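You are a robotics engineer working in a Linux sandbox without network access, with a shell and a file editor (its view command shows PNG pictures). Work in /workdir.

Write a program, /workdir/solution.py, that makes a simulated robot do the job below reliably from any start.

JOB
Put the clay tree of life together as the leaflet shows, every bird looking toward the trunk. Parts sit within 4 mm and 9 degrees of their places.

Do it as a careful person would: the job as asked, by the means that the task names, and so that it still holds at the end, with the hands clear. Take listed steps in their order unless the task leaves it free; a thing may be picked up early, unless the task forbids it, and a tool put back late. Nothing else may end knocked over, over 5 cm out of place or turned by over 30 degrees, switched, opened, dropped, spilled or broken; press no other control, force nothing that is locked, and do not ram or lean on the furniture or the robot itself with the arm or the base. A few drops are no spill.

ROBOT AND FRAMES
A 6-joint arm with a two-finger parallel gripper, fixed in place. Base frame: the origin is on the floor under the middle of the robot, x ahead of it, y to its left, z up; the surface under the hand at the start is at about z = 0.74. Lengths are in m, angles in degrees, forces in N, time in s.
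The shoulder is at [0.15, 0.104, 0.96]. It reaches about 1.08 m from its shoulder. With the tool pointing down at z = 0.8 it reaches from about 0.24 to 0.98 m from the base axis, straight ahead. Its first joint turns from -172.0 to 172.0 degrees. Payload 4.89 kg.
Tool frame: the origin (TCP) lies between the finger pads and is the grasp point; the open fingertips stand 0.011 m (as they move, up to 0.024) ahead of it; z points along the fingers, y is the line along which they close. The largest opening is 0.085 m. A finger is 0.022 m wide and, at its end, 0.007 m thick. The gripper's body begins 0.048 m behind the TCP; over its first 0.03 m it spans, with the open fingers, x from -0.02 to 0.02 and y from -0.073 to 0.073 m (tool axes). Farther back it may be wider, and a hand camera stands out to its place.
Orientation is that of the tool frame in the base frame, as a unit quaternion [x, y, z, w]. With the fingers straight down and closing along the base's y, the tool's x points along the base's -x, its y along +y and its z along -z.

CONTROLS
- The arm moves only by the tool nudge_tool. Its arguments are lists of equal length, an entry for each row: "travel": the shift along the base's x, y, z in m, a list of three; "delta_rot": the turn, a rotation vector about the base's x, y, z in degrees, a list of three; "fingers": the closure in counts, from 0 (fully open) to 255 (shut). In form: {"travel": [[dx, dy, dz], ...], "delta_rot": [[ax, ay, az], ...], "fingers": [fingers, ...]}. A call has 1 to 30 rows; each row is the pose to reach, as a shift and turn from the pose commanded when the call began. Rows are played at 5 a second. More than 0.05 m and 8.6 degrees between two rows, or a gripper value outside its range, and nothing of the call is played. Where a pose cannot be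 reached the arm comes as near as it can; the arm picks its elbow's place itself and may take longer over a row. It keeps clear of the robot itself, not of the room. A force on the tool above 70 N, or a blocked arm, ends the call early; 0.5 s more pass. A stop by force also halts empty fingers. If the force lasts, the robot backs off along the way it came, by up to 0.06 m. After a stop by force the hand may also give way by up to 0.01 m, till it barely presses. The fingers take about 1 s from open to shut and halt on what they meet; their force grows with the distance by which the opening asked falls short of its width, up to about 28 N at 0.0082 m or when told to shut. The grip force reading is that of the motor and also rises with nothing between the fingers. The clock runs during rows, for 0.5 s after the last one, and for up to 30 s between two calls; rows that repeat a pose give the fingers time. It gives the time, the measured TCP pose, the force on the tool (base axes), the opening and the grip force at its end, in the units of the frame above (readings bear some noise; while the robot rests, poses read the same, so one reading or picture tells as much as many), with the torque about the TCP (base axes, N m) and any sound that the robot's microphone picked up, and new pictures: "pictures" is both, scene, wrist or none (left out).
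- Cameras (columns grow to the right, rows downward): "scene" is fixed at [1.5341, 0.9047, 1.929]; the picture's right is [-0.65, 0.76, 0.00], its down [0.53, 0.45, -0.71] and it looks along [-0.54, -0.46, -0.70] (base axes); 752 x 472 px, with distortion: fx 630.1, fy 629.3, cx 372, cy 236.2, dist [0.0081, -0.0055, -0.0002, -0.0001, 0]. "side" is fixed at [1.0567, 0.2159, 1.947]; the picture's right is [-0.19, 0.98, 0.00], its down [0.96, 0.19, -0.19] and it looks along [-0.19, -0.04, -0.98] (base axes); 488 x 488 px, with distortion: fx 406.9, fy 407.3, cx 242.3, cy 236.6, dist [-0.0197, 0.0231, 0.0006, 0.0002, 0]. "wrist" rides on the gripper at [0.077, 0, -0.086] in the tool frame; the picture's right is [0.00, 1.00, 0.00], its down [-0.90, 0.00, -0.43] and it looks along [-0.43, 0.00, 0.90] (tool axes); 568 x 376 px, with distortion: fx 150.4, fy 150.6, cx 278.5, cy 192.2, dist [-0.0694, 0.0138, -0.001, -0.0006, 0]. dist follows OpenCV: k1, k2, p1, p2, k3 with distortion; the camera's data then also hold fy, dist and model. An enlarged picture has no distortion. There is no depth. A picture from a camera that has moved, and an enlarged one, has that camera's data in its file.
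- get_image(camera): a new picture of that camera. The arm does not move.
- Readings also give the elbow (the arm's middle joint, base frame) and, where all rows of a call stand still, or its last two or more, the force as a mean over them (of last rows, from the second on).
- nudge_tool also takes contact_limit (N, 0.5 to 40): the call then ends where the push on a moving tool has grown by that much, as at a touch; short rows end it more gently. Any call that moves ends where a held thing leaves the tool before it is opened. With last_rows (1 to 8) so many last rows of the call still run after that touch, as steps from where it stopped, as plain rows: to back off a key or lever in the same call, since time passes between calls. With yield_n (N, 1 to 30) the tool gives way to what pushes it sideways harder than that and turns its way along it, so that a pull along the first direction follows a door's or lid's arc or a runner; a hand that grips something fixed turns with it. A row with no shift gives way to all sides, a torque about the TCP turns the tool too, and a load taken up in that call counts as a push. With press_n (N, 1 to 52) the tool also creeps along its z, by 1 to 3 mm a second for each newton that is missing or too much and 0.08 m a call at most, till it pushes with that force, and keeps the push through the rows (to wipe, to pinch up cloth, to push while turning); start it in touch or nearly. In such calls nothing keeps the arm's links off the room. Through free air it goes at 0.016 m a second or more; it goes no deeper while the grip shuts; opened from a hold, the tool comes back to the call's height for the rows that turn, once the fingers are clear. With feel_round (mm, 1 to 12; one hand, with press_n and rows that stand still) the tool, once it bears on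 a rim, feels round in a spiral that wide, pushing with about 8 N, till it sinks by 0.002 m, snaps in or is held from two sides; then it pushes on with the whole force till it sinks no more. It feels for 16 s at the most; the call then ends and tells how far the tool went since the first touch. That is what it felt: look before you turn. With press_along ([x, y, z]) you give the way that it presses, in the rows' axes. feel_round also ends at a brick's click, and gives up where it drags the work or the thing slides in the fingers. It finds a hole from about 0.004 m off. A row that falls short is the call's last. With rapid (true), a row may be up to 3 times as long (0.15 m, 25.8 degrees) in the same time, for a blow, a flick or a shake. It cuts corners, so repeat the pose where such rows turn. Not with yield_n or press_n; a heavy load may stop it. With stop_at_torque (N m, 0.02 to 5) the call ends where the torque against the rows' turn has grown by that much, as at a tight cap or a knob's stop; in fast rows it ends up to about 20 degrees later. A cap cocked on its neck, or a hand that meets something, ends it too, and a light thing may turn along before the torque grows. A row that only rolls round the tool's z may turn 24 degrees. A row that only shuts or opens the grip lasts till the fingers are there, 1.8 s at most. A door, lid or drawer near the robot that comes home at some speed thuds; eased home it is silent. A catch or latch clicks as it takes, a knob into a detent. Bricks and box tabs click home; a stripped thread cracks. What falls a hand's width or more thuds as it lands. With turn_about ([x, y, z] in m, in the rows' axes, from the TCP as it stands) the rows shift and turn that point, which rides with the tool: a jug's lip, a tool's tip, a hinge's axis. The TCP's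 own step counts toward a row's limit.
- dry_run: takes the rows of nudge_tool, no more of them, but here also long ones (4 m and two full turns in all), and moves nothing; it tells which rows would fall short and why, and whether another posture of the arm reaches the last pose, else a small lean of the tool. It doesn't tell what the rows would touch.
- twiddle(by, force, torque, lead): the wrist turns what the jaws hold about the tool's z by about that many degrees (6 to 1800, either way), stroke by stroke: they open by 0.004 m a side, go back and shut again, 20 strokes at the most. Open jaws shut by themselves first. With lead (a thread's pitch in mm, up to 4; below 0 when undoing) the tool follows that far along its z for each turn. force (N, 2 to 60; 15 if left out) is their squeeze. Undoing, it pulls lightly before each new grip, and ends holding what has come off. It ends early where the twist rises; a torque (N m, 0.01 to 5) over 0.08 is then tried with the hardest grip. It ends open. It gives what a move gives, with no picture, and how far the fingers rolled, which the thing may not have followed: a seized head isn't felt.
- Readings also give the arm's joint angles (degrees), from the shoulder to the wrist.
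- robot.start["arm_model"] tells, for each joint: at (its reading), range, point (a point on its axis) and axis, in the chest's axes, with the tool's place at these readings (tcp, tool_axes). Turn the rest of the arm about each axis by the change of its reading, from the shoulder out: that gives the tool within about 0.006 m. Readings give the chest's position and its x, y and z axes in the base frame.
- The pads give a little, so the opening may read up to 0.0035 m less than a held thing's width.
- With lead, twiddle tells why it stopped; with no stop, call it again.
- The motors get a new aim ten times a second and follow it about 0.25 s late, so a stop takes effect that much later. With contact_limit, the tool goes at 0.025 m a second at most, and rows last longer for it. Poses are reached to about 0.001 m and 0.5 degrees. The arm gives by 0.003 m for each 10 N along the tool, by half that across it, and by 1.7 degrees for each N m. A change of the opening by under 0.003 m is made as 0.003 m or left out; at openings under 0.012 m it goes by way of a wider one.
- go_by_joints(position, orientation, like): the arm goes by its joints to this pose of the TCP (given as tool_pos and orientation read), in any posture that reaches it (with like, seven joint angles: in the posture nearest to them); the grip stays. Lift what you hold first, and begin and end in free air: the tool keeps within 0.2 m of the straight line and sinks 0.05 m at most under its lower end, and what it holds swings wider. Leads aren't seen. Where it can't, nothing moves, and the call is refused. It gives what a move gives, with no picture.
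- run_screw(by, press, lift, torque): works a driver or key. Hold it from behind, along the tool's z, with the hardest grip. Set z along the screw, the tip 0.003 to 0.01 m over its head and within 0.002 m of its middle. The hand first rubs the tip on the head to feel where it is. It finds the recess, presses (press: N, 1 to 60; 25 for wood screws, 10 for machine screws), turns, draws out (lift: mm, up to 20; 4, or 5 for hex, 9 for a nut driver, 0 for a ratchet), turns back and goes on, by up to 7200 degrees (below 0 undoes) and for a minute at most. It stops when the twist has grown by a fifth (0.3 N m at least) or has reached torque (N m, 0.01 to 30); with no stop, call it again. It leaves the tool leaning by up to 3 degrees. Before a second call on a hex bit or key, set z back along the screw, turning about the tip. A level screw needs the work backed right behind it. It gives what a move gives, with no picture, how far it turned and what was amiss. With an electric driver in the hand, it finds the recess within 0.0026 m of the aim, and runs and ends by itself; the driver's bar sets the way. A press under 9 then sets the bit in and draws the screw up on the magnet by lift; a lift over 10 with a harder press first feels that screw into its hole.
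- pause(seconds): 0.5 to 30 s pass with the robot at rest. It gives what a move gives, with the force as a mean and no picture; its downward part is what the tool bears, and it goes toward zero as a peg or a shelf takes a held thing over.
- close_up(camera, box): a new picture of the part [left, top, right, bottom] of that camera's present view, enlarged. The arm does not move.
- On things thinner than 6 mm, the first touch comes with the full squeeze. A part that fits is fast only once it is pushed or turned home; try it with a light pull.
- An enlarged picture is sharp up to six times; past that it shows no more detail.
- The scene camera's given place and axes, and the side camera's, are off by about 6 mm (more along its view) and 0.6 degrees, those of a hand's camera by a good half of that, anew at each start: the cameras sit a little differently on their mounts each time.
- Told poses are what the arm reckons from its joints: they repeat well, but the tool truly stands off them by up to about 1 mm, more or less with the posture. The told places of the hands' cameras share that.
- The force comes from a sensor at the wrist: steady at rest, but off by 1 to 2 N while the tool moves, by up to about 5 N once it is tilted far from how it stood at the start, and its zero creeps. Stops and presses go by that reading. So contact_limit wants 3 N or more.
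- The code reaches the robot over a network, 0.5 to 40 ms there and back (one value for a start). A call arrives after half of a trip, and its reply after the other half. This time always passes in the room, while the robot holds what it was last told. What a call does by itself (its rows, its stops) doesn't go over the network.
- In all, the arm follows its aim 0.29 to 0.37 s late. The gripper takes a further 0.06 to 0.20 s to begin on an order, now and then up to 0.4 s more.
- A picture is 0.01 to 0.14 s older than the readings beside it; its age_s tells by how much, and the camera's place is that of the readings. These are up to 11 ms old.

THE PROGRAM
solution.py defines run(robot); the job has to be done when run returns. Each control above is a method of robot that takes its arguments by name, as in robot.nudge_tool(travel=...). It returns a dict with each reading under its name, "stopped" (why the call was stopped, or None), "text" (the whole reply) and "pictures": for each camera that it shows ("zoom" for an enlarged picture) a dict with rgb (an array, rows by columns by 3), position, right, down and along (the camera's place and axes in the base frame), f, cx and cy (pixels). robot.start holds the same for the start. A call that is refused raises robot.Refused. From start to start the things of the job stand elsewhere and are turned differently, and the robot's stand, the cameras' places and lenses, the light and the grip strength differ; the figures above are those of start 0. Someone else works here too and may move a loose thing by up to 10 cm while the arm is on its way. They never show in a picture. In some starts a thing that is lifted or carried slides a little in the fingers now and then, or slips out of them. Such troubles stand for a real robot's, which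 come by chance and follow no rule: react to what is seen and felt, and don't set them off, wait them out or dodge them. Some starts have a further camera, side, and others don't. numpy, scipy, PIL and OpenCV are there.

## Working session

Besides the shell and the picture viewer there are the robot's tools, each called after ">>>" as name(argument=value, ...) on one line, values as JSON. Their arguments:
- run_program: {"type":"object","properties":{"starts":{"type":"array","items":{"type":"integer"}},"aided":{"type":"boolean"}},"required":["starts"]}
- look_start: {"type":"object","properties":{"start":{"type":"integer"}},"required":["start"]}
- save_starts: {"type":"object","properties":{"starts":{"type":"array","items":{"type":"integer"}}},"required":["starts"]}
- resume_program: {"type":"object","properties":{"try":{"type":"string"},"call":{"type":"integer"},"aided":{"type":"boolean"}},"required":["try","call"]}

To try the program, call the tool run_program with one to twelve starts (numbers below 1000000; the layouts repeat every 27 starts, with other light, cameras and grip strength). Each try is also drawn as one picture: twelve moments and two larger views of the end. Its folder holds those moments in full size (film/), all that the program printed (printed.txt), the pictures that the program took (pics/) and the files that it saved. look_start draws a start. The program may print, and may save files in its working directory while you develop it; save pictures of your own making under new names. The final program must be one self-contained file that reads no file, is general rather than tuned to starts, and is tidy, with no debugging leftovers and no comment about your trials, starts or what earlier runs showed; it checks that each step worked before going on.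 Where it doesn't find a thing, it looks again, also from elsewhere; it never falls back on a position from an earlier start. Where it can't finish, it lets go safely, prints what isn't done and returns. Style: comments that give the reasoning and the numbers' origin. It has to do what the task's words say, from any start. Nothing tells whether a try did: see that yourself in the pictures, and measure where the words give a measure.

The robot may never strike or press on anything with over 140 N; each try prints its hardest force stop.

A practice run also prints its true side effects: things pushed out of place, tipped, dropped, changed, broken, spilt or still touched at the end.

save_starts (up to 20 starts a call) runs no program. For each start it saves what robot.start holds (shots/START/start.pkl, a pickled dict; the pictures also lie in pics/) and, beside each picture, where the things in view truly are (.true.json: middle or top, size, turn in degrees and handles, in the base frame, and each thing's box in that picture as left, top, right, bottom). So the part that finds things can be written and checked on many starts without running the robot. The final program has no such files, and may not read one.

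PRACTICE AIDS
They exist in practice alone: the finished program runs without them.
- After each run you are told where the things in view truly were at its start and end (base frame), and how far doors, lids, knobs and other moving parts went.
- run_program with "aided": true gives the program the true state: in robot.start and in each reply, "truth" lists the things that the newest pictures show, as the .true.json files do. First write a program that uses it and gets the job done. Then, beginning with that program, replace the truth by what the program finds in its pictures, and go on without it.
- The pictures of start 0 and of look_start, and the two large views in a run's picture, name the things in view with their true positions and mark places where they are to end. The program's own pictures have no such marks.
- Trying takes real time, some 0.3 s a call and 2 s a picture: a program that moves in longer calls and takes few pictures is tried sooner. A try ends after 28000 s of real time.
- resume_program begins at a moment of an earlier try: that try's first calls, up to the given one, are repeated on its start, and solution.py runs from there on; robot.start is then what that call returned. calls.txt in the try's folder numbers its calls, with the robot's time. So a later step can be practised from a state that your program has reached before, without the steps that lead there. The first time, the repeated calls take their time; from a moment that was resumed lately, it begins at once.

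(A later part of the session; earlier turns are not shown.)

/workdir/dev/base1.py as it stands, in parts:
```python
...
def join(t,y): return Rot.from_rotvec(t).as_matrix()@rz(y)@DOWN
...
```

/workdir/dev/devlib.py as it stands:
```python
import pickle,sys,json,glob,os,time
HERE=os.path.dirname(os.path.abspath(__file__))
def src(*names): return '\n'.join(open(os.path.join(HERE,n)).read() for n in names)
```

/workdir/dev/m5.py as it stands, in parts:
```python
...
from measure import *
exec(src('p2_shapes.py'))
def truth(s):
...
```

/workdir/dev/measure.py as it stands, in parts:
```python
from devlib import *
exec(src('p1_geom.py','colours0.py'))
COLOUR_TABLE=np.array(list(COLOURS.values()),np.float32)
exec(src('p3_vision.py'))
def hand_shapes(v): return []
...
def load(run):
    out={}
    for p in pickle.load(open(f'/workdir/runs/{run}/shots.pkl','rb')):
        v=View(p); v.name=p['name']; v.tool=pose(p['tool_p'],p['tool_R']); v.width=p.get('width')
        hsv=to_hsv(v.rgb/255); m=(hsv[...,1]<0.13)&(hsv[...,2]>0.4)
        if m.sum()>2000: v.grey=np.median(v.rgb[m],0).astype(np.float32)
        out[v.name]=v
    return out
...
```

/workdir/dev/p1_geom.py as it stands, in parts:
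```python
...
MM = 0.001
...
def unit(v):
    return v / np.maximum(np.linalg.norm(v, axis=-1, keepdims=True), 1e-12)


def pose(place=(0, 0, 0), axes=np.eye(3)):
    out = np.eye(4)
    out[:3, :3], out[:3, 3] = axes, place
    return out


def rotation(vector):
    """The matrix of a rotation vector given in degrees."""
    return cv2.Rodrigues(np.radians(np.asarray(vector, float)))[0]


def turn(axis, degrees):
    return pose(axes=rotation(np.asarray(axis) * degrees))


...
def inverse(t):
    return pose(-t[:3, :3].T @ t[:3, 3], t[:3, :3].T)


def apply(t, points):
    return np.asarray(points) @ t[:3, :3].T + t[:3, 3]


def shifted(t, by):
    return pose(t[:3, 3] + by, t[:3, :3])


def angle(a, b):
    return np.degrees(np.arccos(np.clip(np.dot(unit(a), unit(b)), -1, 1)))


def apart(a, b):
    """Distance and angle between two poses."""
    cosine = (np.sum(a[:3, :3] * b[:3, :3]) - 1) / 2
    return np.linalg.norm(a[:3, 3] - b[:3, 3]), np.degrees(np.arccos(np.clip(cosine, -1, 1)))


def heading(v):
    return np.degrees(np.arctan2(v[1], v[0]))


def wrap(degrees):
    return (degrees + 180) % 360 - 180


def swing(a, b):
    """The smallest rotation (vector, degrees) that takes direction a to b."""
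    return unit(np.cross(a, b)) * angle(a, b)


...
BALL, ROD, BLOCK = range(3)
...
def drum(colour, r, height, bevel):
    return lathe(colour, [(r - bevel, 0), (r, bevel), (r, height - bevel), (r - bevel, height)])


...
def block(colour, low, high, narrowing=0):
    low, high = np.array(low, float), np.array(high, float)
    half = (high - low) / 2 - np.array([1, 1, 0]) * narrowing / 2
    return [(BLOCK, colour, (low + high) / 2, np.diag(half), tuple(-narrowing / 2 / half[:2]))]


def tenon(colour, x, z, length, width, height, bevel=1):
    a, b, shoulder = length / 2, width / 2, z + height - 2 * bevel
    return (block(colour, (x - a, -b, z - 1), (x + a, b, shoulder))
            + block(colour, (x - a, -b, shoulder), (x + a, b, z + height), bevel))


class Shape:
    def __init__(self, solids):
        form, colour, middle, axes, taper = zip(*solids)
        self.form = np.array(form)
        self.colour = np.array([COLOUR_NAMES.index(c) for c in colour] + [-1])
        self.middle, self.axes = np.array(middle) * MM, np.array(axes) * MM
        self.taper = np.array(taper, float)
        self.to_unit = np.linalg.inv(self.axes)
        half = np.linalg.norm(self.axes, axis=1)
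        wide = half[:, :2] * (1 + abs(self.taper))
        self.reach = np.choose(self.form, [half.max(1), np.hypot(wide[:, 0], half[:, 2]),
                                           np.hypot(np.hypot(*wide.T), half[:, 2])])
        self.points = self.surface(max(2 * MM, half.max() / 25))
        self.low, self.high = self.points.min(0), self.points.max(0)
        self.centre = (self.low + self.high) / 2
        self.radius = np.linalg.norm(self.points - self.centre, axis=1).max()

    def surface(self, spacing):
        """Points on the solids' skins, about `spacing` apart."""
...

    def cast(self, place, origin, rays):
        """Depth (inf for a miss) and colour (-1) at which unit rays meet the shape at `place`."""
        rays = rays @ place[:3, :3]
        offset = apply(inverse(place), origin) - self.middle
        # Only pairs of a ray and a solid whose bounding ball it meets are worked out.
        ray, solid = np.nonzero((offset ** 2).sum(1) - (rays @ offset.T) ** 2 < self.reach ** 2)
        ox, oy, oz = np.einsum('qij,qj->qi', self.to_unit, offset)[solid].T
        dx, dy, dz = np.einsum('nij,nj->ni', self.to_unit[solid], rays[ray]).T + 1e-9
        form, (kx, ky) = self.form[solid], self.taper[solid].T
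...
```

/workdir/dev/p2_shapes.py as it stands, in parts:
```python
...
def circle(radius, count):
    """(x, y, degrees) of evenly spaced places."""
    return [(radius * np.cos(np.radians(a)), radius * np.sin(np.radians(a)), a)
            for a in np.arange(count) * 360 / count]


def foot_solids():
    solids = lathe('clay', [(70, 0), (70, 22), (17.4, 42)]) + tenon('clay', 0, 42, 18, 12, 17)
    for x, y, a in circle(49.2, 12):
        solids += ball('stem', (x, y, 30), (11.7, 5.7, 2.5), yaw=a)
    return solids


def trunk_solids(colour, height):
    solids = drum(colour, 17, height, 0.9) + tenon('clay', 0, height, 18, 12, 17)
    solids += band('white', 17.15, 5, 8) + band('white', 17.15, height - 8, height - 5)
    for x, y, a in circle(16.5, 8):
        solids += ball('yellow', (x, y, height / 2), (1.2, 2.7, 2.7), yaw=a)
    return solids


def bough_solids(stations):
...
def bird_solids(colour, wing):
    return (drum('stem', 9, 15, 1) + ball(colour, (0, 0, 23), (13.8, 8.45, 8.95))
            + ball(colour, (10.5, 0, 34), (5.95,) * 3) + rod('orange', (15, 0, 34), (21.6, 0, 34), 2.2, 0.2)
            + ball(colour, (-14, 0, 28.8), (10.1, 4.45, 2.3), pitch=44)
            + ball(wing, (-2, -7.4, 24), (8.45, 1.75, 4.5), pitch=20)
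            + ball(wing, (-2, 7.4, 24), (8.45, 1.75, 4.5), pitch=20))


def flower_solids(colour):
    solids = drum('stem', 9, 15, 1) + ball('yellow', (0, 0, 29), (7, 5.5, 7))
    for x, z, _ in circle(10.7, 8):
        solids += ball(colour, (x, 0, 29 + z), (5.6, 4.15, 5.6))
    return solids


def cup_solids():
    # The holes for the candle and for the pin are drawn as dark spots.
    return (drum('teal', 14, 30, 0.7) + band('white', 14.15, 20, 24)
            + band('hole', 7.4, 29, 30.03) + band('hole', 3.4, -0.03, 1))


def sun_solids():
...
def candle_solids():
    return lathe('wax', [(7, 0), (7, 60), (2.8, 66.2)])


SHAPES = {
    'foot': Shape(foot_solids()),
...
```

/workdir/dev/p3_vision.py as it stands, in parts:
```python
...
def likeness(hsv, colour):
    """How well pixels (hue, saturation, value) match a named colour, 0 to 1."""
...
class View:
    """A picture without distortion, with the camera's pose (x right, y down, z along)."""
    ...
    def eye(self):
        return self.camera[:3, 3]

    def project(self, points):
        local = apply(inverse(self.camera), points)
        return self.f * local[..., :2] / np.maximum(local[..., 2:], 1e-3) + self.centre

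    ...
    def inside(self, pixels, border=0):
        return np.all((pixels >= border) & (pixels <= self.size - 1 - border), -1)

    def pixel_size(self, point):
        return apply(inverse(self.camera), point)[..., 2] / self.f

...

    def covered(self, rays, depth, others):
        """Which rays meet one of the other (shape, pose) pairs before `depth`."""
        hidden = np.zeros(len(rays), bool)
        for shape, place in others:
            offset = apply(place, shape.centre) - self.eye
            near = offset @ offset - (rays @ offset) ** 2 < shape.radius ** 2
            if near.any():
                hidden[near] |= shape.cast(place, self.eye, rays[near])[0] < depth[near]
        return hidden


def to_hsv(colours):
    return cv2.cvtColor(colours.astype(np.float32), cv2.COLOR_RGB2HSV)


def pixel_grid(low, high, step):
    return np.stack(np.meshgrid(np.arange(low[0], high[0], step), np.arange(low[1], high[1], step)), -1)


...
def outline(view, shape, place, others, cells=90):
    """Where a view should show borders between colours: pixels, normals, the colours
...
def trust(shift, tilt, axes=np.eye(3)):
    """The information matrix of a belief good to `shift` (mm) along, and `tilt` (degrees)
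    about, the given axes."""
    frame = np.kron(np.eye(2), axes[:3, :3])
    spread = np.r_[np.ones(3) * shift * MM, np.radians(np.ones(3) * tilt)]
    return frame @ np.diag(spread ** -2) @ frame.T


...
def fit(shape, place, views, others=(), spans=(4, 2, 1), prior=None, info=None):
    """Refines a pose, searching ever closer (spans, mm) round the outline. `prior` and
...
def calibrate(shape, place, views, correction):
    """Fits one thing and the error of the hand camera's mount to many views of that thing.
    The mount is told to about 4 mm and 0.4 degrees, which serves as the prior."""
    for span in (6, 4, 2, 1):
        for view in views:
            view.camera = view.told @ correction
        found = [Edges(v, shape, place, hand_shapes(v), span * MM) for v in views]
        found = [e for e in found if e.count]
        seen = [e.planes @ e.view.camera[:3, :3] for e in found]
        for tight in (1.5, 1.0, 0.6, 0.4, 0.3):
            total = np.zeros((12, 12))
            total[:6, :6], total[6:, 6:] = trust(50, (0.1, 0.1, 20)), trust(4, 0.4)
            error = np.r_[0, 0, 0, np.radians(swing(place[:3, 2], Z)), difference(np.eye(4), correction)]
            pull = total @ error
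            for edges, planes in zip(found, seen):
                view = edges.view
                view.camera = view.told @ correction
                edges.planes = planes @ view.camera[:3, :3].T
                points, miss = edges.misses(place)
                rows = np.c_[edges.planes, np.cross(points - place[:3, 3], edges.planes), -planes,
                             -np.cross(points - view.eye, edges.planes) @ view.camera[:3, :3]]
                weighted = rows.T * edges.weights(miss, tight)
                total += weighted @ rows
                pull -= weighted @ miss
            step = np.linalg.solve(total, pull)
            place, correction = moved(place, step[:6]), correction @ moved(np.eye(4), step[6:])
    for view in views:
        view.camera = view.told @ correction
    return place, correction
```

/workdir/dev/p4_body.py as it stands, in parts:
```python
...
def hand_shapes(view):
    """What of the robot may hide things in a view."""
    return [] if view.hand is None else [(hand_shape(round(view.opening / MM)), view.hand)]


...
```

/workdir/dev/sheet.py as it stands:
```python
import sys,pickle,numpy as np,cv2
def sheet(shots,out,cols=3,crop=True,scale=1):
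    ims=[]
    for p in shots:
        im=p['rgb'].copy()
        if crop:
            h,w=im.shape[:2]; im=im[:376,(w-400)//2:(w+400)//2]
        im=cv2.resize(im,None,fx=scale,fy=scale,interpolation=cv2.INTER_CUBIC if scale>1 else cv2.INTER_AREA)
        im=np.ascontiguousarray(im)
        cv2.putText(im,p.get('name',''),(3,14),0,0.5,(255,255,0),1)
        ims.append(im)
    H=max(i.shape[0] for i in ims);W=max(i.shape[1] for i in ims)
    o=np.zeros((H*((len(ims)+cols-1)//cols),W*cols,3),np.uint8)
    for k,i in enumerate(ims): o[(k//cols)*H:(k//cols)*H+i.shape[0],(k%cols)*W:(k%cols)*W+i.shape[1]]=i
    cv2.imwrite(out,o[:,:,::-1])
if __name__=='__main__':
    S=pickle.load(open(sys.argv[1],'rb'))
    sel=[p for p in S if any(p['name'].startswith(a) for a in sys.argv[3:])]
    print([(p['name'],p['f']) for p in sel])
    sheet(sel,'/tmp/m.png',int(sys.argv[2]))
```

```bash
cd /workdir/dev; export OMP_NUM_THREADS=1 OPENBLAS_NUM_THREADS=1
cat > p2a_colours.py <<'E'


# ---------------------------------------------------------------------------
# The paints: hue and its half width (degrees), saturation from and to, value
# from and to. They are taken relative to the grey board, which cancels the
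# camera's exposure and colour cast.
# ---------------------------------------------------------------------------

COLOURS = {
    'blue': (229, 10, 0.35, 1, 0.15, 2), 'pink': (329, 12, 0.35, 1, 0.25, 2),
    'orange': (23, 5, 0.58, 1, 0.35, 2), 'yellow': (44, 8, 0.55, 1, 0.3, 2),
    'teal': (188, 10, 0.3, 1, 0.15, 2), 'red': (359, 7, 0.42, 1, 0.25, 2),
    'purple': (268, 11, 0.28, 1, 0.2, 2), 'stem': (107, 15, 0.28, 1, 0.12, 2),
    'bough': (133, 15, 0.24, 1, 0.12, 2), 'leaf': (93, 12, 0.3, 1, 0.2, 2),
    'clay': (21, 5, 0.33, 0.68, 0.35, 2), 'wax': (42, 14, 0.12, 0.35, 0.45, 2),
    'white': (0, 180, 0, 0.12, 0.8, 2), 'steel': (0, 180, 0, 0.16, 0.45, 1.05),
    'hole': (188, 25, 0.25, 1, 0, 0.45), 'wood': (29, 5, 0.38, 0.6, 0.4, 1.6),
    'board': (0, 180, 0, 0.04, 0.5, 1.1), 'black': (0, 180, 0, 0.3, 0, 0.6),
}
COLOUR_NAMES = list(COLOURS)
COLOUR_TABLE = np.array(list(COLOURS.values()), np.float32)
E
python - <<'E'
s=open('p1_geom.py').read()
old=s[s.index("        self.points = self.surface("):s.index("    def cast(")]
new='''        spacing = min(max(2 * MM, half.max() / 25), 8 * MM)
        self.skins = [skin(*solid, spacing) for solid in zip(self.form, self.middle, self.axes, self.taper)]
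        points = np.vstack(self.skins)
        self.points = points[np.unique(np.round(points / spacing), axis=0, return_index=True)[1]]
        self.low, self.high = points.min(0), points.max(0)
        self.centre = (self.low + self.high) / 2
        self.radius = np.linalg.norm(points - self.centre, axis=1).max()

'''
s=s.replace(old,new)
s=s.replace('''class Shape:
''','''def skin(form, middle, axes, taper, spacing):
    """Points on a solid's surface, about `spacing` apart."""
    steps = [np.linspace(-1, 1, 2 * int(h / spacing) + 3) for h in np.linalg.norm(axes, axis=0)]
    u = np.stack(np.meshgrid(*steps), -1).reshape(-1, 3)
    u = u[abs(u).max(1) > 0.999]
    if form == BALL:
        u = unit(u)
    elif form == ROD:
        u[:, :2] = unit(u[:, :2]) * abs(u[:, :2]).max(1, keepdims=True)
    u[:, :2] *= 1 + taper * u[:, 2:]
    return u @ axes.T + middle


class Shape:
''')
open('p1_geom.py','w').write(s)

s=open('p2_shapes.py').read()
s=s[:s.index("SHAPES = {")]+'''class Kind:
    """A sort of part: how many the kit has, after what spin (degrees; 0 if it is round) it
    looks the same again, and the colours and size (mm) of the spots that give it away."""

    def __init__(self, name, solids, count, symmetry, keys, spot):
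        self.name, self.shape, self.count, self.symmetry = name, Shape(solids), count, symmetry
        self.keys, self.spot = [COLOUR_NAMES.index(key) for key in keys], spot * MM


# Large things come first, so that they claim their pixels before the small ones are sought.
KINDS = {kind.name: kind for kind in (
    Kind('foot', foot_solids(), 1, 30, ['clay'], 35),
    Kind('long bough', bough_solids((48, 92, 135)), 1, 180, ['bough'], 12),
    Kind('short bough', bough_solids((46, 90)), 1, 180, ['bough'], 12),
    Kind('short trunk', trunk_solids('red', 45), 1, 180, ['red'], 12),
    Kind('tall trunk', trunk_solids('purple', 62), 1, 180, ['purple'], 12),
    Kind('sun', sun_solids(), 1, 180, ['yellow'], 12),
    Kind('cup', cup_solids(), 2, 0, ['teal'], 9),
    Kind('blue bird', bird_solids('blue', 'yellow'), 2, 360, ['blue'], 6),
    Kind('pink flower', flower_solids('pink'), 2, 180, ['pink'], 6),
    Kind('candle', candle_solids(), 2, 0, ['wax'], 6),
    Kind('orange flower', flower_solids('orange'), 2, 180, ['orange', 'stem'], 5),
    Kind('white bird', bird_solids('white', 'teal'), 2, 360, ['teal', 'stem', 'white'], 4),
)}

# The board's origin is the middle of its top, with y toward the leaflet. It carries two
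# wooden pegs for the boughs and two wooden holders for the candles.
BOARD_HALF, BOARD_THICKNESS = np.array([420, 165]) * MM, 12 * MM
BOARD = Shape(block('board', (-420, -165, -0.3), (420, 165, 0)))
FITTINGS = [(Shape(tenon('wood', 0, 0, 18, 12, 17)), pose((x, 0.123, 0))) for x in (-0.255, 0.225)]
FITTINGS += [(Shape(drum('wood', 13, 12, 0.8)), pose((x, -0.085, 0))) for x in (-0.045, 0.045)]
# The leaflet's origin is the middle of its lower edge; it leans back at 60 degrees.
LEAFLET = Shape([(BLOCK, 'white', rotation(X * 60) @ (0, 151, 0), rotation(X * 60) * (210.5, 151, 0.5), (0, 0))])
'''
open('p2_shapes.py','w').write(s)

s=open('p3_vision.py').read()
s=s.replace('''    def covered(self, rays''','''    def on_plane(self, pixels, height):
        """The points at a height that are seen at these pixels."""
        rays = self.rays(pixels)
        return self.eye + rays * ((height - self.eye[2]) / np.minimum(rays[:, 2:], -0.05))

    def silhouette(self, shape, place, border=0):
        """The pixels that a shape covers, grown by a border (pixels)."""
        mask = np.zeros(self.rgb.shape[:2], np.uint8)
        for points in shape.skins:
            points = apply(place, points)
            points = points[(points - self.eye) @ self.camera[:3, 2] > 10 * MM]
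            if len(points) > 2:
                cv2.fillConvexPoly(mask, cv2.convexHull(np.int32(np.round(self.project(points)))), 1)
        return cv2.dilate(mask, np.ones((2 * int(border) + 1,) * 2, np.uint8)) > 0

    def covered(self, rays''')
s=s.replace("trust(4, 0.4)","trust((4, 4, 10), 0.4)").replace("The mount is told to about 4 mm and 0.4 degrees, which serves as the prior.","The mount is told to about 4 mm (more along the view) and 0.4 degrees: that is the prior.")
open('p3_vision.py','w').write(s)
E
cat > p5_scene.py <<'E'


# ---------------------------------------------------------------------------
# What is on the table, and finding it in pictures
# ---------------------------------------------------------------------------

class Thing:
    def __init__(self, kind, place):
        self.kind, self.shape, self.place = kind, kind.shape, place
        self.slot = None  # where it sits on the tree, once it does

    @property
    def centre(self):
        return apply(self.place, self.shape.centre)

    @property
    def tilt(self):
        return angle(self.place[:3, 2], Z)


def upright(place):
    """The pose with its z axis swung to the vertical."""
    return pose(place[:3, 3], rotation(swing(place[:3, 2], Z)) @ place[:3, :3])


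class Clues:
    """How much each pixel of a view speaks for (up to 1) or against (-0.5) each colour.
    A colour that the board or the table has too counts for little."""

    def __init__(self, view, screens):
        self.view = view
        hsv = to_hsv(view.rgb / view.grey)
        self.like = np.array([likeness(hsv, colour) for colour in range(len(COLOURS))])
        ground = self.like[[COLOUR_NAMES.index('board'), COLOUR_NAMES.index('wood')]].max(0)
        self.votes = self.like * (1.5 - 0.7 * ground) - 0.5
        self.open = np.ones(ground.shape, bool)
        for shape, place in screens + hand_shapes(view):
            self.open &= ~view.silhouette(shape, place, 2)
        self.open[[0, -1]] = self.open[:, [0, -1]] = False

    def claim(self, shape, place):
        """Takes the pixels that a known thing explains out of the search."""
        own = self.like[np.unique(shape.colour[:-1])].max(0) > 0.2
        self.open &= ~(self.view.silhouette(shape, place, 2) & own)

    def spots(self, colour, size, height):
        """(strength, pixel) of the blobs of a colour that are about `size` in radius."""
        view = self.view
        sigma = size / view.pixel_size(view.on_plane(view.size / 2, height)[0])
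        shrink = max(sigma / 4, 1)
        paint = np.float32(np.maximum(self.votes[colour], 0) * self.open)
        paint = cv2.resize(paint, None, fx=1 / shrink, fy=1 / shrink, interpolation=cv2.INTER_AREA)
        blob = cv2.GaussianBlur(paint, (0, 0), sigma / shrink) - cv2.GaussianBlur(paint, (0, 0), 2.5 * sigma / shrink)
        rows, columns = np.nonzero((blob == cv2.dilate(blob, np.ones((9, 9), np.uint8))) & (blob > 0.03))
        return [(blob[r, c], (np.array([c, r]) + 0.5) * shrink) for r, c in zip(rows, columns)]

    def tally(self, shape, place, shifts):
        """For each shift of the shape: the mean vote for its colours, and the share of it in sight."""
        view, centre = self.view, apply(place, shape.centre)
        if not view.inside(view.project(centre), -0.7 * shape.radius / view.pixel_size(centre)):
            return np.zeros((2, len(shifts)))
        box = view.project(apply(place, shape.points[::9]))
        low, high = box.min(0), box.max(0) + 1
        pixels = pixel_grid(low, high, np.sqrt(np.prod(high - low)) / 22).reshape(-1, 2)
        colour = shape.cast(place, view.eye, view.rays(pixels))[1]
        at = pixels[colour >= 0] + (view.project(centre + shifts) - view.project(centre))[:, None]
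        x, y = np.moveaxis(np.clip(np.round(at), 0, view.size - 1).astype(int), -1, 0)
        seen = self.open[y, x]
        return np.array([(self.votes[colour[colour >= 0], y, x] * seen).sum(1), seen.sum(1)]) / max(x.shape[1], 1)


def colour_match(shape, place, clues, reach=0.0):
    """The best mean vote within `reach` of a pose, and the pose that gets it."""
    steps = np.linspace(-reach, reach, 13 if reach else 1)
    shifts = np.array([(x, y, 0) for x in steps for y in steps])
    votes, seen = sum(c.tally(shape, place, shifts) for c in clues)
    score = votes / np.maximum(seen, 0.8)
    return score.max(), shifted(place, shifts[score.argmax()])


@functools.lru_cache(None)
def attitudes(kind, standing):
    """The ways in which a part may stand or lie, in steps of about 10 mm at its rim."""
    step = min(20, np.degrees(10 * MM / kind.shape.radius))
    if standing:
        return [turn(Z, spin) for spin in np.arange(0, kind.symmetry or step, step)]
    points = kind.shape.points - kind.shape.points.mean(0)
    rests = [turn(X, 180)] if kind.name == 'cup' else []
    for spin in np.arange(0, kind.symmetry or 1, 180 if 'bough' in kind.name else 45):
        # On its side it comes to rest where its middle is lowest.
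        leans = [turn(X, lean) @ turn(Z, spin) for lean in range(70, 112, 3)]
        rests.append(max(leans, key=lambda lean: apply(lean, points)[:, 2].min()))
    return [turn(Z, yaw) @ rest for rest in rests for yaw in np.arange(0, 360, step)]


class Scene:
    def __init__(self, board):
        self.board, self.leaflet, self.things = board, None, []

    @property
    def level(self):
        return self.board[2, 3]

    def over_board(self, points, inset=0.0):
        return np.all(abs(apply(inverse(self.board), points)[..., :2]) < BOARD_HALF - inset, -1)

    def ground(self, points, inset=0.0):
        return self.level - BOARD_THICKNESS * ~self.over_board(points, inset)

    def rested(self, shape, place):
        """The pose raised or lowered until the shape touches the board or the table."""
        points = apply(place, shape.points)
        return shifted(place, -Z * (points[:, 2] - self.ground(points, 2 * MM)).min())

    def screens(self):
        return [] if self.leaflet is None else [(LEAFLET, self.leaflet)]

    def shapes(self, *skip):
        """(shape, pose) of everything that stands on the board or the table."""
        return ([(t.shape, t.place) for t in self.things if t not in skip] + self.screens()
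                + [(shape, self.board @ place) for shape, place in FITTINGS])

    def loose(self, kind=None):
        return [t for t in self.things if t.slot is None and t.kind.name != 'foot' and kind in (None, t.kind)]

    def settle(self, shape, place, views, others, spans, standing):
        """Fits a thing that rests on the ground, which fixes its distance from the camera."""
        for span in spans:
            prior = self.rested(shape, upright(place) if standing else place)
            info = trust((20, 20, 0.3), (0.2, 0.2, 20)) if standing else trust((20, 20, 1.5), 15)
            found = fit(shape, prior if standing else place, views, others, (span,), prior, info)
            place = found.place
        return found

    def identify(self, kind, guesses, clues, others, standing):
        """The best (merit, pose) of a part near the guessed poses. Colours narrow them down;
        the edges then decide. A merit of 1 is a good match, one under 0.75 none."""
        shape, views = kind.shape, [c.view for c in clues]
        reach = max(12 * MM, kind.spot)
        ranked = sorted((colour_match(shape, guess, clues, reach) for guess in guesses), key=lambda r: -r[0])
        results = [(0, None)]
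        for score, place in ranked[:3 if standing else 6]:
            if score > max(0.12, ranked[0][0] - 0.15):
                found = self.settle(shape, place, views, others, (shape.radius / MM / 25 + 2, 3, 2), standing)
                results.append((found.agreement + colour_match(shape, found.place, clues)[0] / 2, found.place))
        return max(results, key=lambda r: r[0])

    def guesses(self, kind, colour, view, pixel, standing):
        """Poses in which a part shows the middle of its patch of this colour at the pixel."""
        shape = kind.shape
        patch = np.vstack([points for points, c in zip(shape.skins, shape.colour) if c == colour]).mean(0)
        for attitude in attitudes(kind, standing):
            offset, lowest = apply(attitude, patch), apply(attitude, shape.points[::3])[:, 2].min()
            for level in (self.level, self.level - BOARD_THICKNESS):
                place = shifted(attitude, view.on_plane(pixel, level - lowest + offset[2])[0] - offset)
                centre = apply(place, shape.centre)
                if level in (self.ground(centre, 15 * MM), self.ground(centre, -10 * MM)):
                    yield place

    def seeds(self, kind, clues):
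        """The strongest spots of a part's key colours that lie on the table, no two together."""
        height = self.level + kind.shape.centre[2] * 0.7
        spots = [(strength, colour, c.view, pixel) for c in clues for colour in kind.keys
                 for strength, pixel in c.spots(colour, kind.spot, height)]
        seeds, taken = [], []
        for _, colour, view, pixel in sorted(spots, key=lambda s: -s[0]):
            point = view.on_plane(pixel, height)[0]
            x, y = apply(inverse(self.board), point)[:2]
            on_table = abs(x) < 0.7 and -0.2 < y < 0.4 and (kind.name != 'foot' or self.over_board(point))
            if on_table and all(np.linalg.norm(point - other) > 2 * kind.spot + 4 * MM for other in taken):
                seeds.append((colour, view, pixel))
                taken.append(point)
        return seeds[:3 + 3 * len(kind.keys)]

    def find_one(self, kind, clues):
        """The best match of a kind among the unclaimed pixels, or None. Most parts stand,
        so other attitudes are tried only if no spot is a good standing one."""
        seeds, others, best = self.seeds(kind, clues), self.shapes(), (0, None)
        for standing in (True, False)[:1 if kind.name == 'foot' else 2]:
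            for seed in seeds[:None if standing else 5]:
                found = self.identify(kind, list(self.guesses(kind, *seed, standing)), clues, others, standing)
                if standing and 0.3 < found[0] < 1:  # perhaps it leans on something
                    leaning = self.settle(kind.shape, found[1], [c.view for c in clues], others, (8, 6, 4, 3, 2), False)
                    merit = leaning.agreement + colour_match(kind.shape, leaning.place, clues)[0] / 2
                    found = (merit, leaning.place) if merit > found[0] + 0.15 else found
                best = max(best, found, key=lambda r: r[0])
                if best[0] > 1.15:
                    break
            if best[0] > 1:
                break
        return best

    def search(self, views, kinds):
        """Adds whatever parts of these kinds are missing and can be seen in the views."""
        clues = [Clues(view, self.screens()) for view in views]
        for thing, c in itertools.product(self.things, clues):
            c.claim(thing.shape, thing.place)
        for kind in kinds:
            for _ in range(kind.count - sum(t.kind is kind for t in self.things)):
                merit, place = self.find_one(kind, clues)
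                if merit < 0.6:
                    break
                self.things.append(Thing(kind, place))
                self.things[-1].merit = merit
                for c in clues:
                    c.claim(kind.shape, place)
E
cat > core.py <<'E'
from devlib import *
exec(src('p1_geom.py','p2a_colours.py','p2_shapes.py','p3_vision.py','p4_body.py','p5_scene.py'))
from sheet import sheet
def truth(s):
    seen={}
    for f in sorted(glob.glob(f'/workdir/shots/{s}/pics/*.true.json')):
        for t in json.load(open(f))['things']: seen[(t['name'],tuple(t['centre']))]=t
    return list(seen.values())
def draw(v,items,k=1):
    im=cv2.resize(v.rgb,None,fx=k,fy=k,interpolation=cv2.INTER_CUBIC)
    for sh,pl in items:
        o=outline(v,sh,pl,hand_shapes(v),60)
        if o is None: continue
        for p in o[0]: cv2.circle(im,tuple(int(round(a*4)) for a in (p+0.5)*k-0.5),2,(255,0,255),-1,cv2.LINE_AA,2)
    return im
E
cat > t_detect.py <<'E'
from core import *
D=pickle.load(open('boards.pkl','rb'))
L=[]
for s in map(int,sys.argv[1:]):
    pl,corr,b=D[s]; V=[]
    for p in pickle.load(open(f'/workdir/runs/006_start{s}/shots.pkl','rb')):
        if p['name'].startswith('st_'):
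            v=View(p,pose(p['tool_p'],p['tool_R']),0.085); v.camera=v.told@corr; V.append(v)
    b[2,3]=0.752; sc=Scene(b)
    g=np.vstack([v.rgb[v.silhouette(BOARD,b)] for v in V]); g=np.median(g,0).astype(np.float32)
    for v in V: v.grey=g
    sc.leaflet=max((fit(LEAFLET,b@pose((dx,0.197,-0.009)),V,spans=(25,12,5),info=trust((50,20,0.3),(0.05,0.05,3))) for dx in np.arange(-.12,.13,.04)),key=lambda f:f.agreement).place
    t0=time.time(); sc.search(V,KINDS.values()); dt=time.time()-t0
    T=truth(s); out=[]
    for t in sc.things:
        u=min(T,key=lambda u:np.linalg.norm(t.centre-u['centre'])); d=np.linalg.norm(t.centre-u['centre'])*1000
        dy=wrap(heading(t.place[:3,0])-u['yaw']); sy=t.kind.symmetry; dy=(dy+sy/2)%sy-sy/2 if sy else 0
        out.append(f"{t.kind.name[:9]} {t.merit:.2f}"+(f" d{d:.0f}" if 2.5<d<15 else ' ?' if d>=15 else '')+(f' y{dy:.0f}' if abs(dy)>6 and d<15 else '')+(f' tilt{t.tilt:.0f}' if t.tilt>2 else ''))
    print(s,len(sc.things),f'{dt:.0f}s',np.round((inverse(b)@sc.leaflet)[:2,3],3),'|'.join(out))
    L+=[dict(rgb=draw(v,sc.shapes(),1.3),name=str(s)) for v in V]
sheet(L,'/tmp/m.png',3,crop=False)
E
python t_detect.py 0 2 3 4 8 & python t_detect.py 9 10 11 12 13; wait
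```

```text
0 18 12s [-0.009  0.193] foot 1.01|long boug 1.27|short bou 1.21|short tru 0.92|tall trun 0.80 y16|sun 1.33 ?|cup 1.17|cup 1.31|blue bird 0.99|blue bird 0.94|pink flow 1.23|pink flow 1.10|candle 1.26|candle 1.12|orange fl 1.16|orange fl 1.04|white bir 1.16|white bir 1.08 ?
2 18 9s [0.006 0.195] foot 1.08|long boug 1.29|short bou 1.22|short tru 1.01|tall trun 1.07|sun 1.33 ?|cup 1.16|cup 1.04 d4 tilt115|blue bird 1.15|blue bird 1.04|pink flow 1.24|pink flow 1.03|candle 1.30|candle 1.33|orange fl 1.14|orange fl 1.02|white bir 1.04 ?|white bir 1.04
3 18 22s [0.02  0.199] foot 0.80 d3|long boug 1.06 d3|short bou 0.98 d4|short tru 0.84|tall trun 0.80|sun 1.16 ? tilt2|cup 1.05 d4|cup 0.89|blue bird 0.99|blue bird 0.90|pink flow 1.15|pink flow 1.10 d3|candle 1.09 d3|candle 1.05|orange fl 1.10 d3|orange fl 0.87|white bir 0.99 ?|white bir 0.91
4 18 10s [0.013 0.198] foot 1.11|long boug 1.33|short bou 1.18|short tru 0.87|tall trun 1.08|sun 1.38 ?|cup 1.34|cup 1.33|blue bird 1.19|blue bird 1.06|pink flow 1.25|pink flow 1.14|candle 1.27|candle 1.25|orange fl 1.05 ? tilt26|orange fl 0.82|white bir 1.19 ?|white bir 1.09
8 18 8s [0.007 0.207] foot 1.18|long boug 1.32|short bou 1.27|short tru 1.24|tall trun 0.91|sun 1.38 ?|cup 1.24|cup 1.15|blue bird 1.22|blue bird 1.09|pink flow 1.30|pink flow 1.24|candle 1.32|candle 1.36|orange fl 1.34|orange fl 1.13|white bir 1.20|white bir 1.37 ? tilt97
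9 18 6s [-0.026  0.196] foot 1.02|long boug 1.24|short bou 1.15|short tru 1.12|tall trun 1.07|sun 1.45 ? tilt103|cup 1.17|cup 1.37|blue bird 1.10|blue bird 0.94|pink flow 1.23|pink flow 1.11|candle 1.19 d3|candle 1.08|orange fl 1.18 d3|orange fl 1.22|white bir 1.15|white bir 1.17 ?
10 18 23s [-0.     0.189] foot 1.02|long boug 1.19|short bou 1.15|short tru 1.03|tall trun 0.97|sun 1.30 ?|cup 1.28|cup 1.22|blue bird 1.10|blue bird 0.97 d3|pink flow 1.09 d3|pink flow 0.98 d3|candle 0.84|candle 0.79|orange fl 1.00|orange fl 0.79|white bir 1.03 ?|white bir 0.95
11 18 13s [0.091 0.201] foot 0.92|long boug 1.16|short bou 1.12|short tru 0.84|tall trun 0.75|sun 1.31 ?|cup 1.06|cup 1.03|blue bird 0.97|blue bird 0.82|pink flow 1.19|pink flow 1.05|candle 1.18|candle 1.14 d3|orange fl 1.18|orange fl 1.14|white bir 1.16 ?|white bir 1.12
12 18 7s [0.001 0.193] foot 1.14|long boug 1.36|short bou 1.29|short tru 0.89|tall trun 1.04|sun 1.42 ? tilt102|cup 1.40|cup 1.31|blue bird 1.09|blue bird 0.99|pink flow 1.29|pink flow 1.27|candle 1.36|candle 1.34|orange fl 1.21|orange fl 1.14|white bir 1.25 ?|white bir 1.19
13 18 16s [0.044 0.201] foot 0.92|long boug 1.13|short bou 1.22 tilt21|short tru 1.03|tall trun 0.87 y-7|sun 1.27 ?|cup 1.22|cup 1.11|blue bird 1.11|blue bird 0.83|pink flow 1.06|pink flow 0.83|candle 1.22|candle 1.01|orange fl 1.19|orange fl 1.11|white bir 1.02|white bir 0.93 ?
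```

```bash
cd /workdir/dev; export OMP_NUM_THREADS=1 OPENBLAS_NUM_THREADS=1
cat > t_false.py <<'E'
exec(open('t_detect.py').read().replace("    L+=[dict(","""    clues=[Clues(v,sc.screens()) for v in V]
    for t,c in itertools.product(sc.things,clues): c.claim(t.shape,t.place)
    t0=time.time(); print('   false',[(k.name[:8],round(float(sc.find_one(k,clues)[0]),2)) for k in KINDS.values()],round(time.time()-t0))
    L+=[dict(""").replace("'|'.join(out)","''"))
E
python t_false.py 0 3 10 11 & (sleep 45; python t_false.py 2 4 13); wait
```

```text
0 18 12s [-0.009  0.193] 
   false [('foot', 0.0), ('long bou', 0.0), ('short bo', 0.0), ('short tr', 0.0), ('tall tru', 0.0), ('sun', 0.0), ('cup', 0.0), ('blue bir', 0.0), ('pink flo', 0.0), ('candle', 1.14), ('orange f', 0.58), ('white bi', 0.66)] 13
3 18 23s [0.02  0.199] 
   false [('foot', 0.0), ('long bou', 0.0), ('short bo', 0.0), ('short tr', 0.0), ('tall tru', 0.0), ('sun', 0.0), ('cup', 0.0), ('blue bir', 0.0), ('pink flo', 0.0), ('candle', 0.75), ('orange f', 0.0), ('white bi', 0.54)] 9
10 18 22s [-0.     0.189] 
   false [('foot', 0.0), ('long bou', 0.0), ('short bo', 0.0), ('short tr', 0.0), ('tall tru', 0.0), ('sun', 0.0), ('cup', 0.0), ('blue bir', 0.0), ('pink flo', 0.0), ('candle', 0.74), ('orange f', 0.65), ('white bi', 0.59)] 13
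11 18 13s [0.091 0.201] 
   false [('foot', 0.0), ('long bou', 0.0), ('short bo', 0.0), ('short tr', 0.0), ('tall tru', 0.0), ('sun', 0.0), ('cup', 0.0), ('blue bir', 0.0), ('pink flo', 0.0), ('candle', 0.83), ('orange f', 0.0), ('white bi', 0.67)] 10
2 18 9s [0.006 0.195] 
   false [('foot', 0.0), ('long bou', 0.0), ('short bo', 0.0), ('short tr', 0.0), ('tall tru', 0.0), ('sun', 0.0), ('cup', 0.0), ('blue bir', 0.0), ('pink flo', 0.0), ('candle', 0.79), ('orange f', 0.53), ('white bi', 0.56)] 12
4 18 9s [0.013 0.198] 
   false [('foot', 0.0), ('long bou', 0.0), ('short bo', 0.0), ('short tr', 0.0), ('tall tru', 0.0), ('sun', 0.0), ('cup', 0.0), ('blue bir', 0.0), ('pink flo', 0.0), ('candle', 1.12), ('orange f', 0.63), ('white bi', 0.64)] 13
13 18 16s [0.044 0.201] 
   false [('foot', 0.0), ('long bou', 0.0), ('short bo', 0.0), ('short tr', 0.0), ('tall tru', 0.0), ('sun', 0.0), ('cup', 0.0), ('blue bir', 0.0), ('pink flo', 0.0), ('candle', 0.8), ('orange f', 0.58), ('white bi', 0.54)] 12
```

View /tmp/m.png

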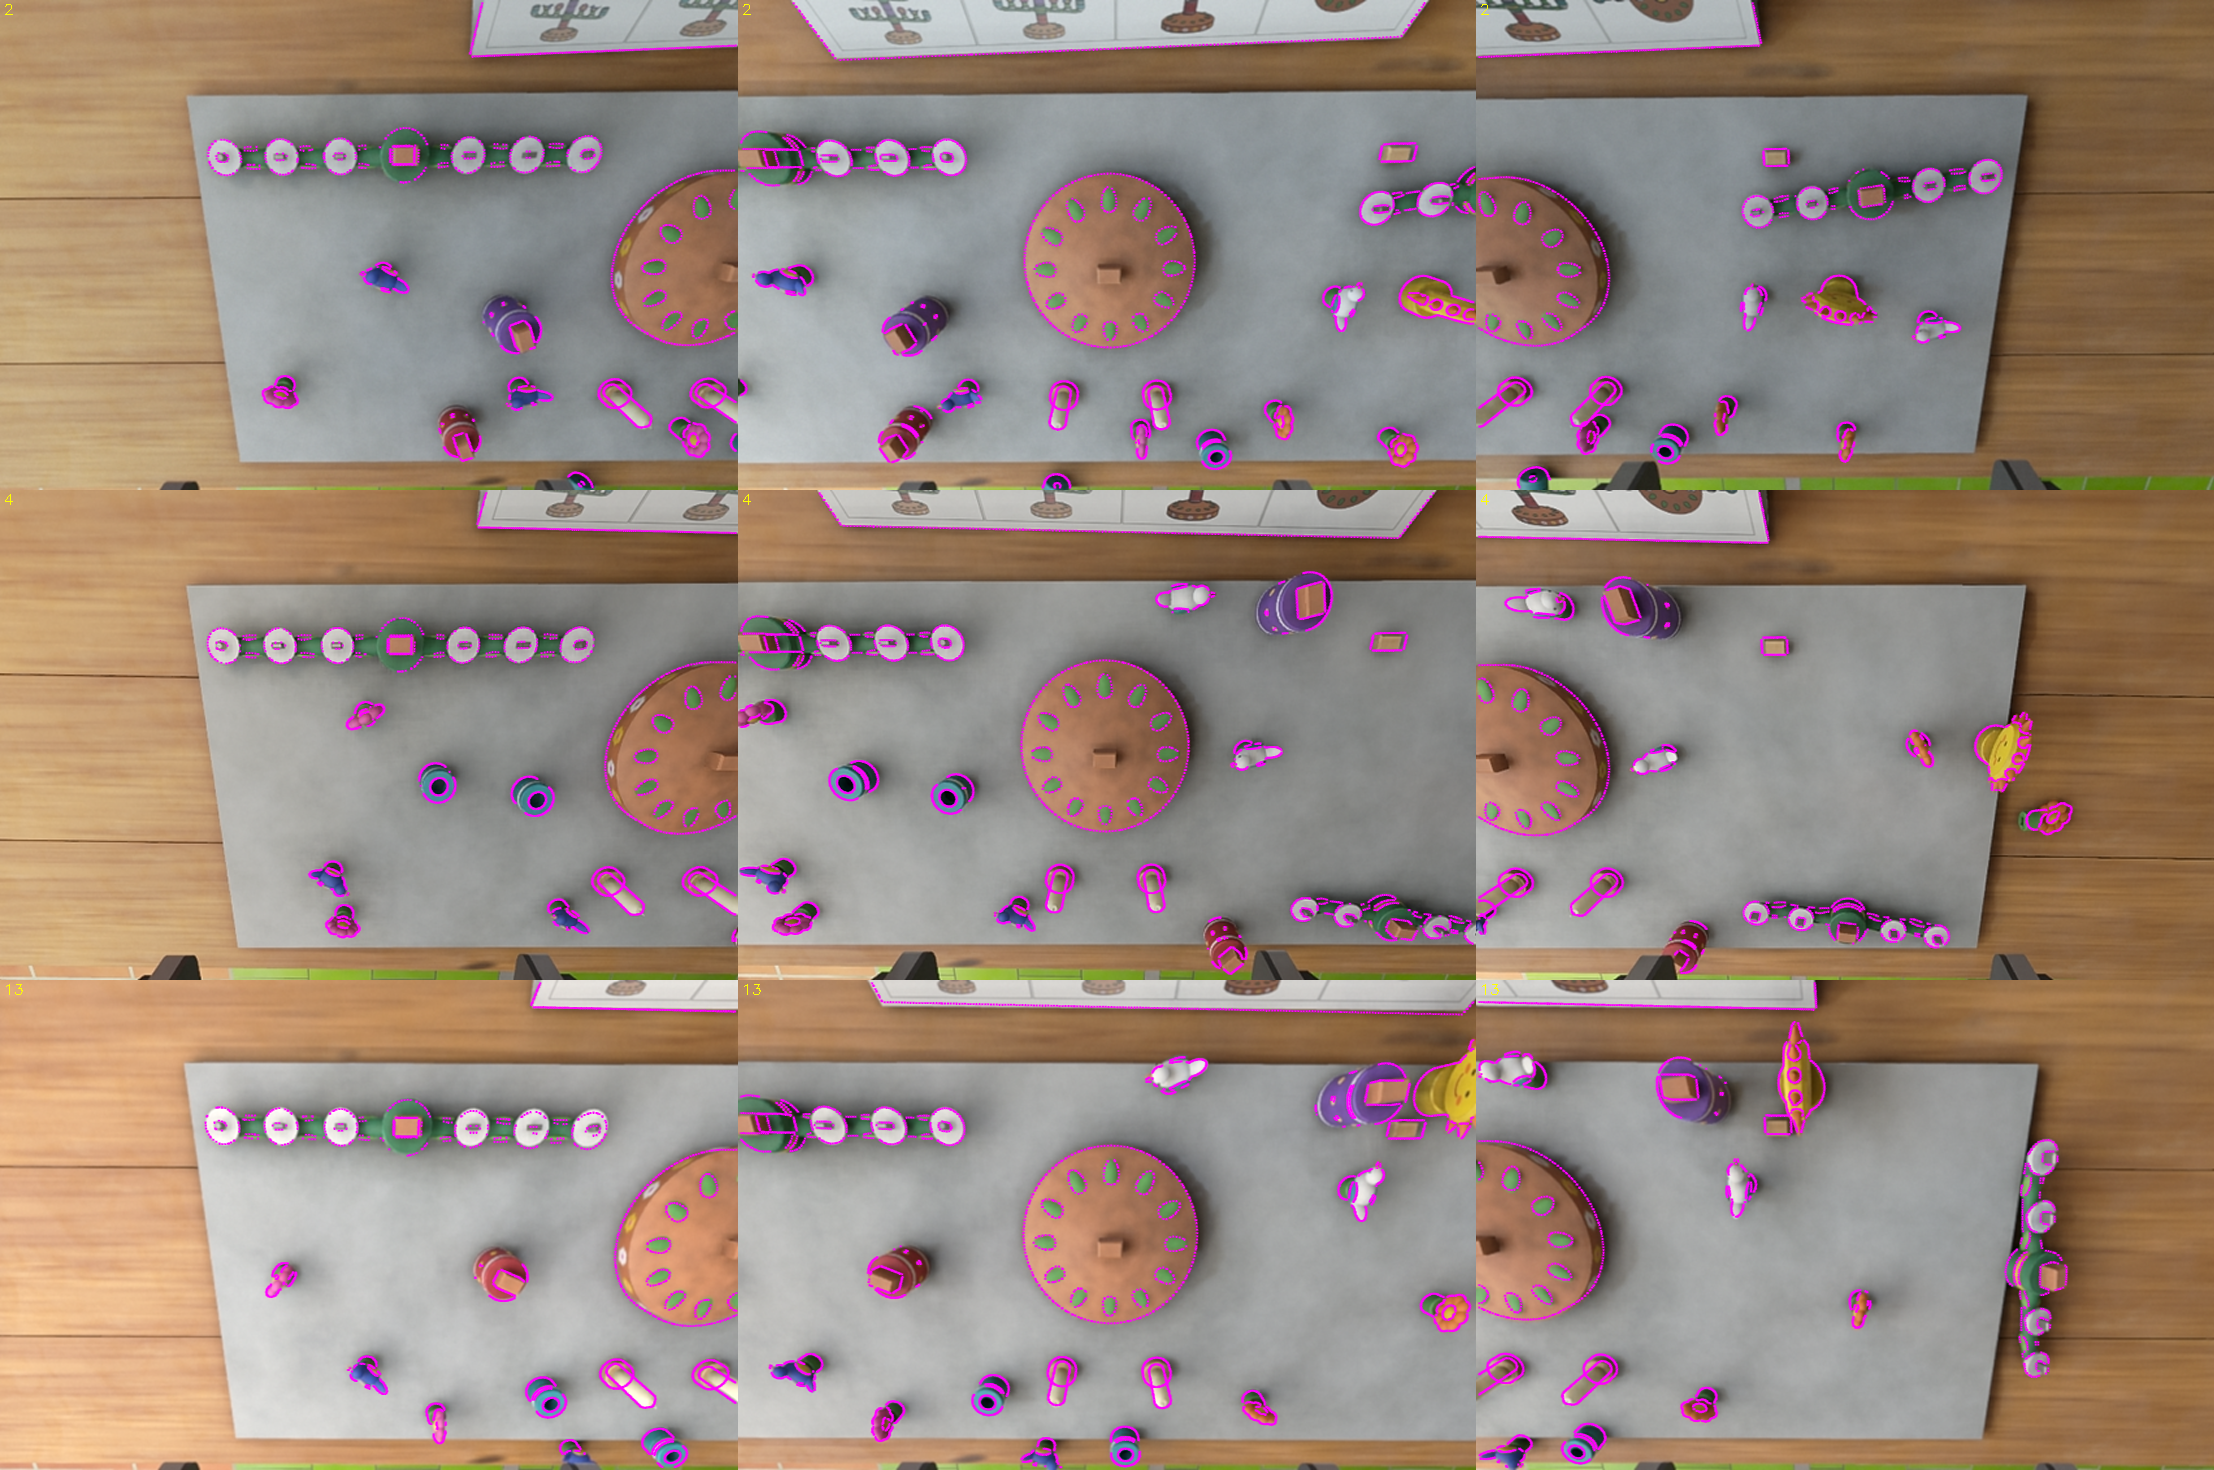

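```bash
cd /workdir/dev; export OMP_NUM_THREADS=1 OPENBLAS_NUM_THREADS=1
cat > t_false.py <<'E'
exec(open('t_detect.py').read().replace("    L+=[dict(","""    clues=[Clues(v,sc.screens()) for v in V]
    for t,c in itertools.product(sc.things,clues): c.claim(t.shape,t.place)
    for k in ('candle','white bird','orange flower'):
        k=KINDS[k]; m,p=sc.find_one(k,clues)
        if p is not None: print('   false',k.name,round(m,2),np.round(apply(inverse(b)@p,k.shape.centre),3),round(angle(p[:3,2],Z)),'colour',round(colour_match(k.shape,p,clues)[0],2),'count',fit(k.shape,p,V,sc.shapes(),(2,)).count)
    print('   true colour',[round(float(colour_match(t.shape,t.place,[Clues(v,sc.screens()) for v in V])[0]),2) for t in sc.things[-6:]])
    L+=[dict(""").replace("'|'.join(out)","''"))
E
python t_false.py 0 3 10 & python t_false.py 11 4 13; wait
```

```text
11 18 12s [0.091 0.201] 
   false candle 0.83 [0.072 0.031 0.009] 86 colour 0.39 count 201
   false white bird 0.67 [-0.342 -0.134  0.018] 71 colour 0.45 count 107
   true colour [0.7, 0.77, 0.56, 0.51, 0.6, 0.5]
4 18 10s [0.013 0.198] 
   false candle 1.12 [-0.36  -0.213  0.001] 107 colour 0.36 count 60
   false white bird 0.64 [-0.311 -0.138  0.02 ] 0 colour 0.54 count 123
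   false orange flower 0.63 [ 0.439 -0.013 -0.001] 88 colour 0.14 count 151
   true colour [0.7, 0.75, 0.71, 0.36, 0.67, 0.59]
13 18 15s [0.044 0.201] 
   false candle 0.8 [0.268 0.15  0.033] 0 colour 0.55 count 83
   false white bird 0.54 [-0.404  0.134  0.02 ] 0 colour 0.58 count 146
   false orange flower 0.58 [ 0.465 -0.052  0.01 ] 51 colour 0.09 count 71
   true colour [0.78, 0.69, 0.54, 0.5, 0.57, 0.53]
0 18 12s [-0.009  0.193] 
   false candle 1.14 [-0.457 -0.212 -0.004] 93 colour 0.33 count 47
   false white bird 0.66 [-0.067  0.026  0.014] 79 colour 0.23 count 161
   false orange flower 0.58 [ 0.213  0.226 -0.   ] 85 colour 0.23 count 181
   true colour [0.67, 0.64, 0.47, 0.43, 0.62, 0.61]
3 18 23s [0.02  0.199] 
   false candle 0.75 [0.087 0.018 0.005] 100 colour 0.28 count 175
   false white bird 0.54 [-0.221 -0.133  0.017] 69 colour 0.14 count 87
   true colour [0.76, 0.77, 0.5, 0.36, 0.53, 0.54]
10 18 23s [-0.     0.189] 
   false candle 0.74 [0.073 0.045 0.007] 100 colour 0.38 count 205
   false white bird 0.59 [-0.395  0.139  0.02 ] 0 colour 0.74 count 125
   false orange flower 0.65 [0.421 0.005 0.023] 0 colour 0.2 count 85
   true colour [0.51, 0.49, 0.42, 0.34, 0.57, 0.54]
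```

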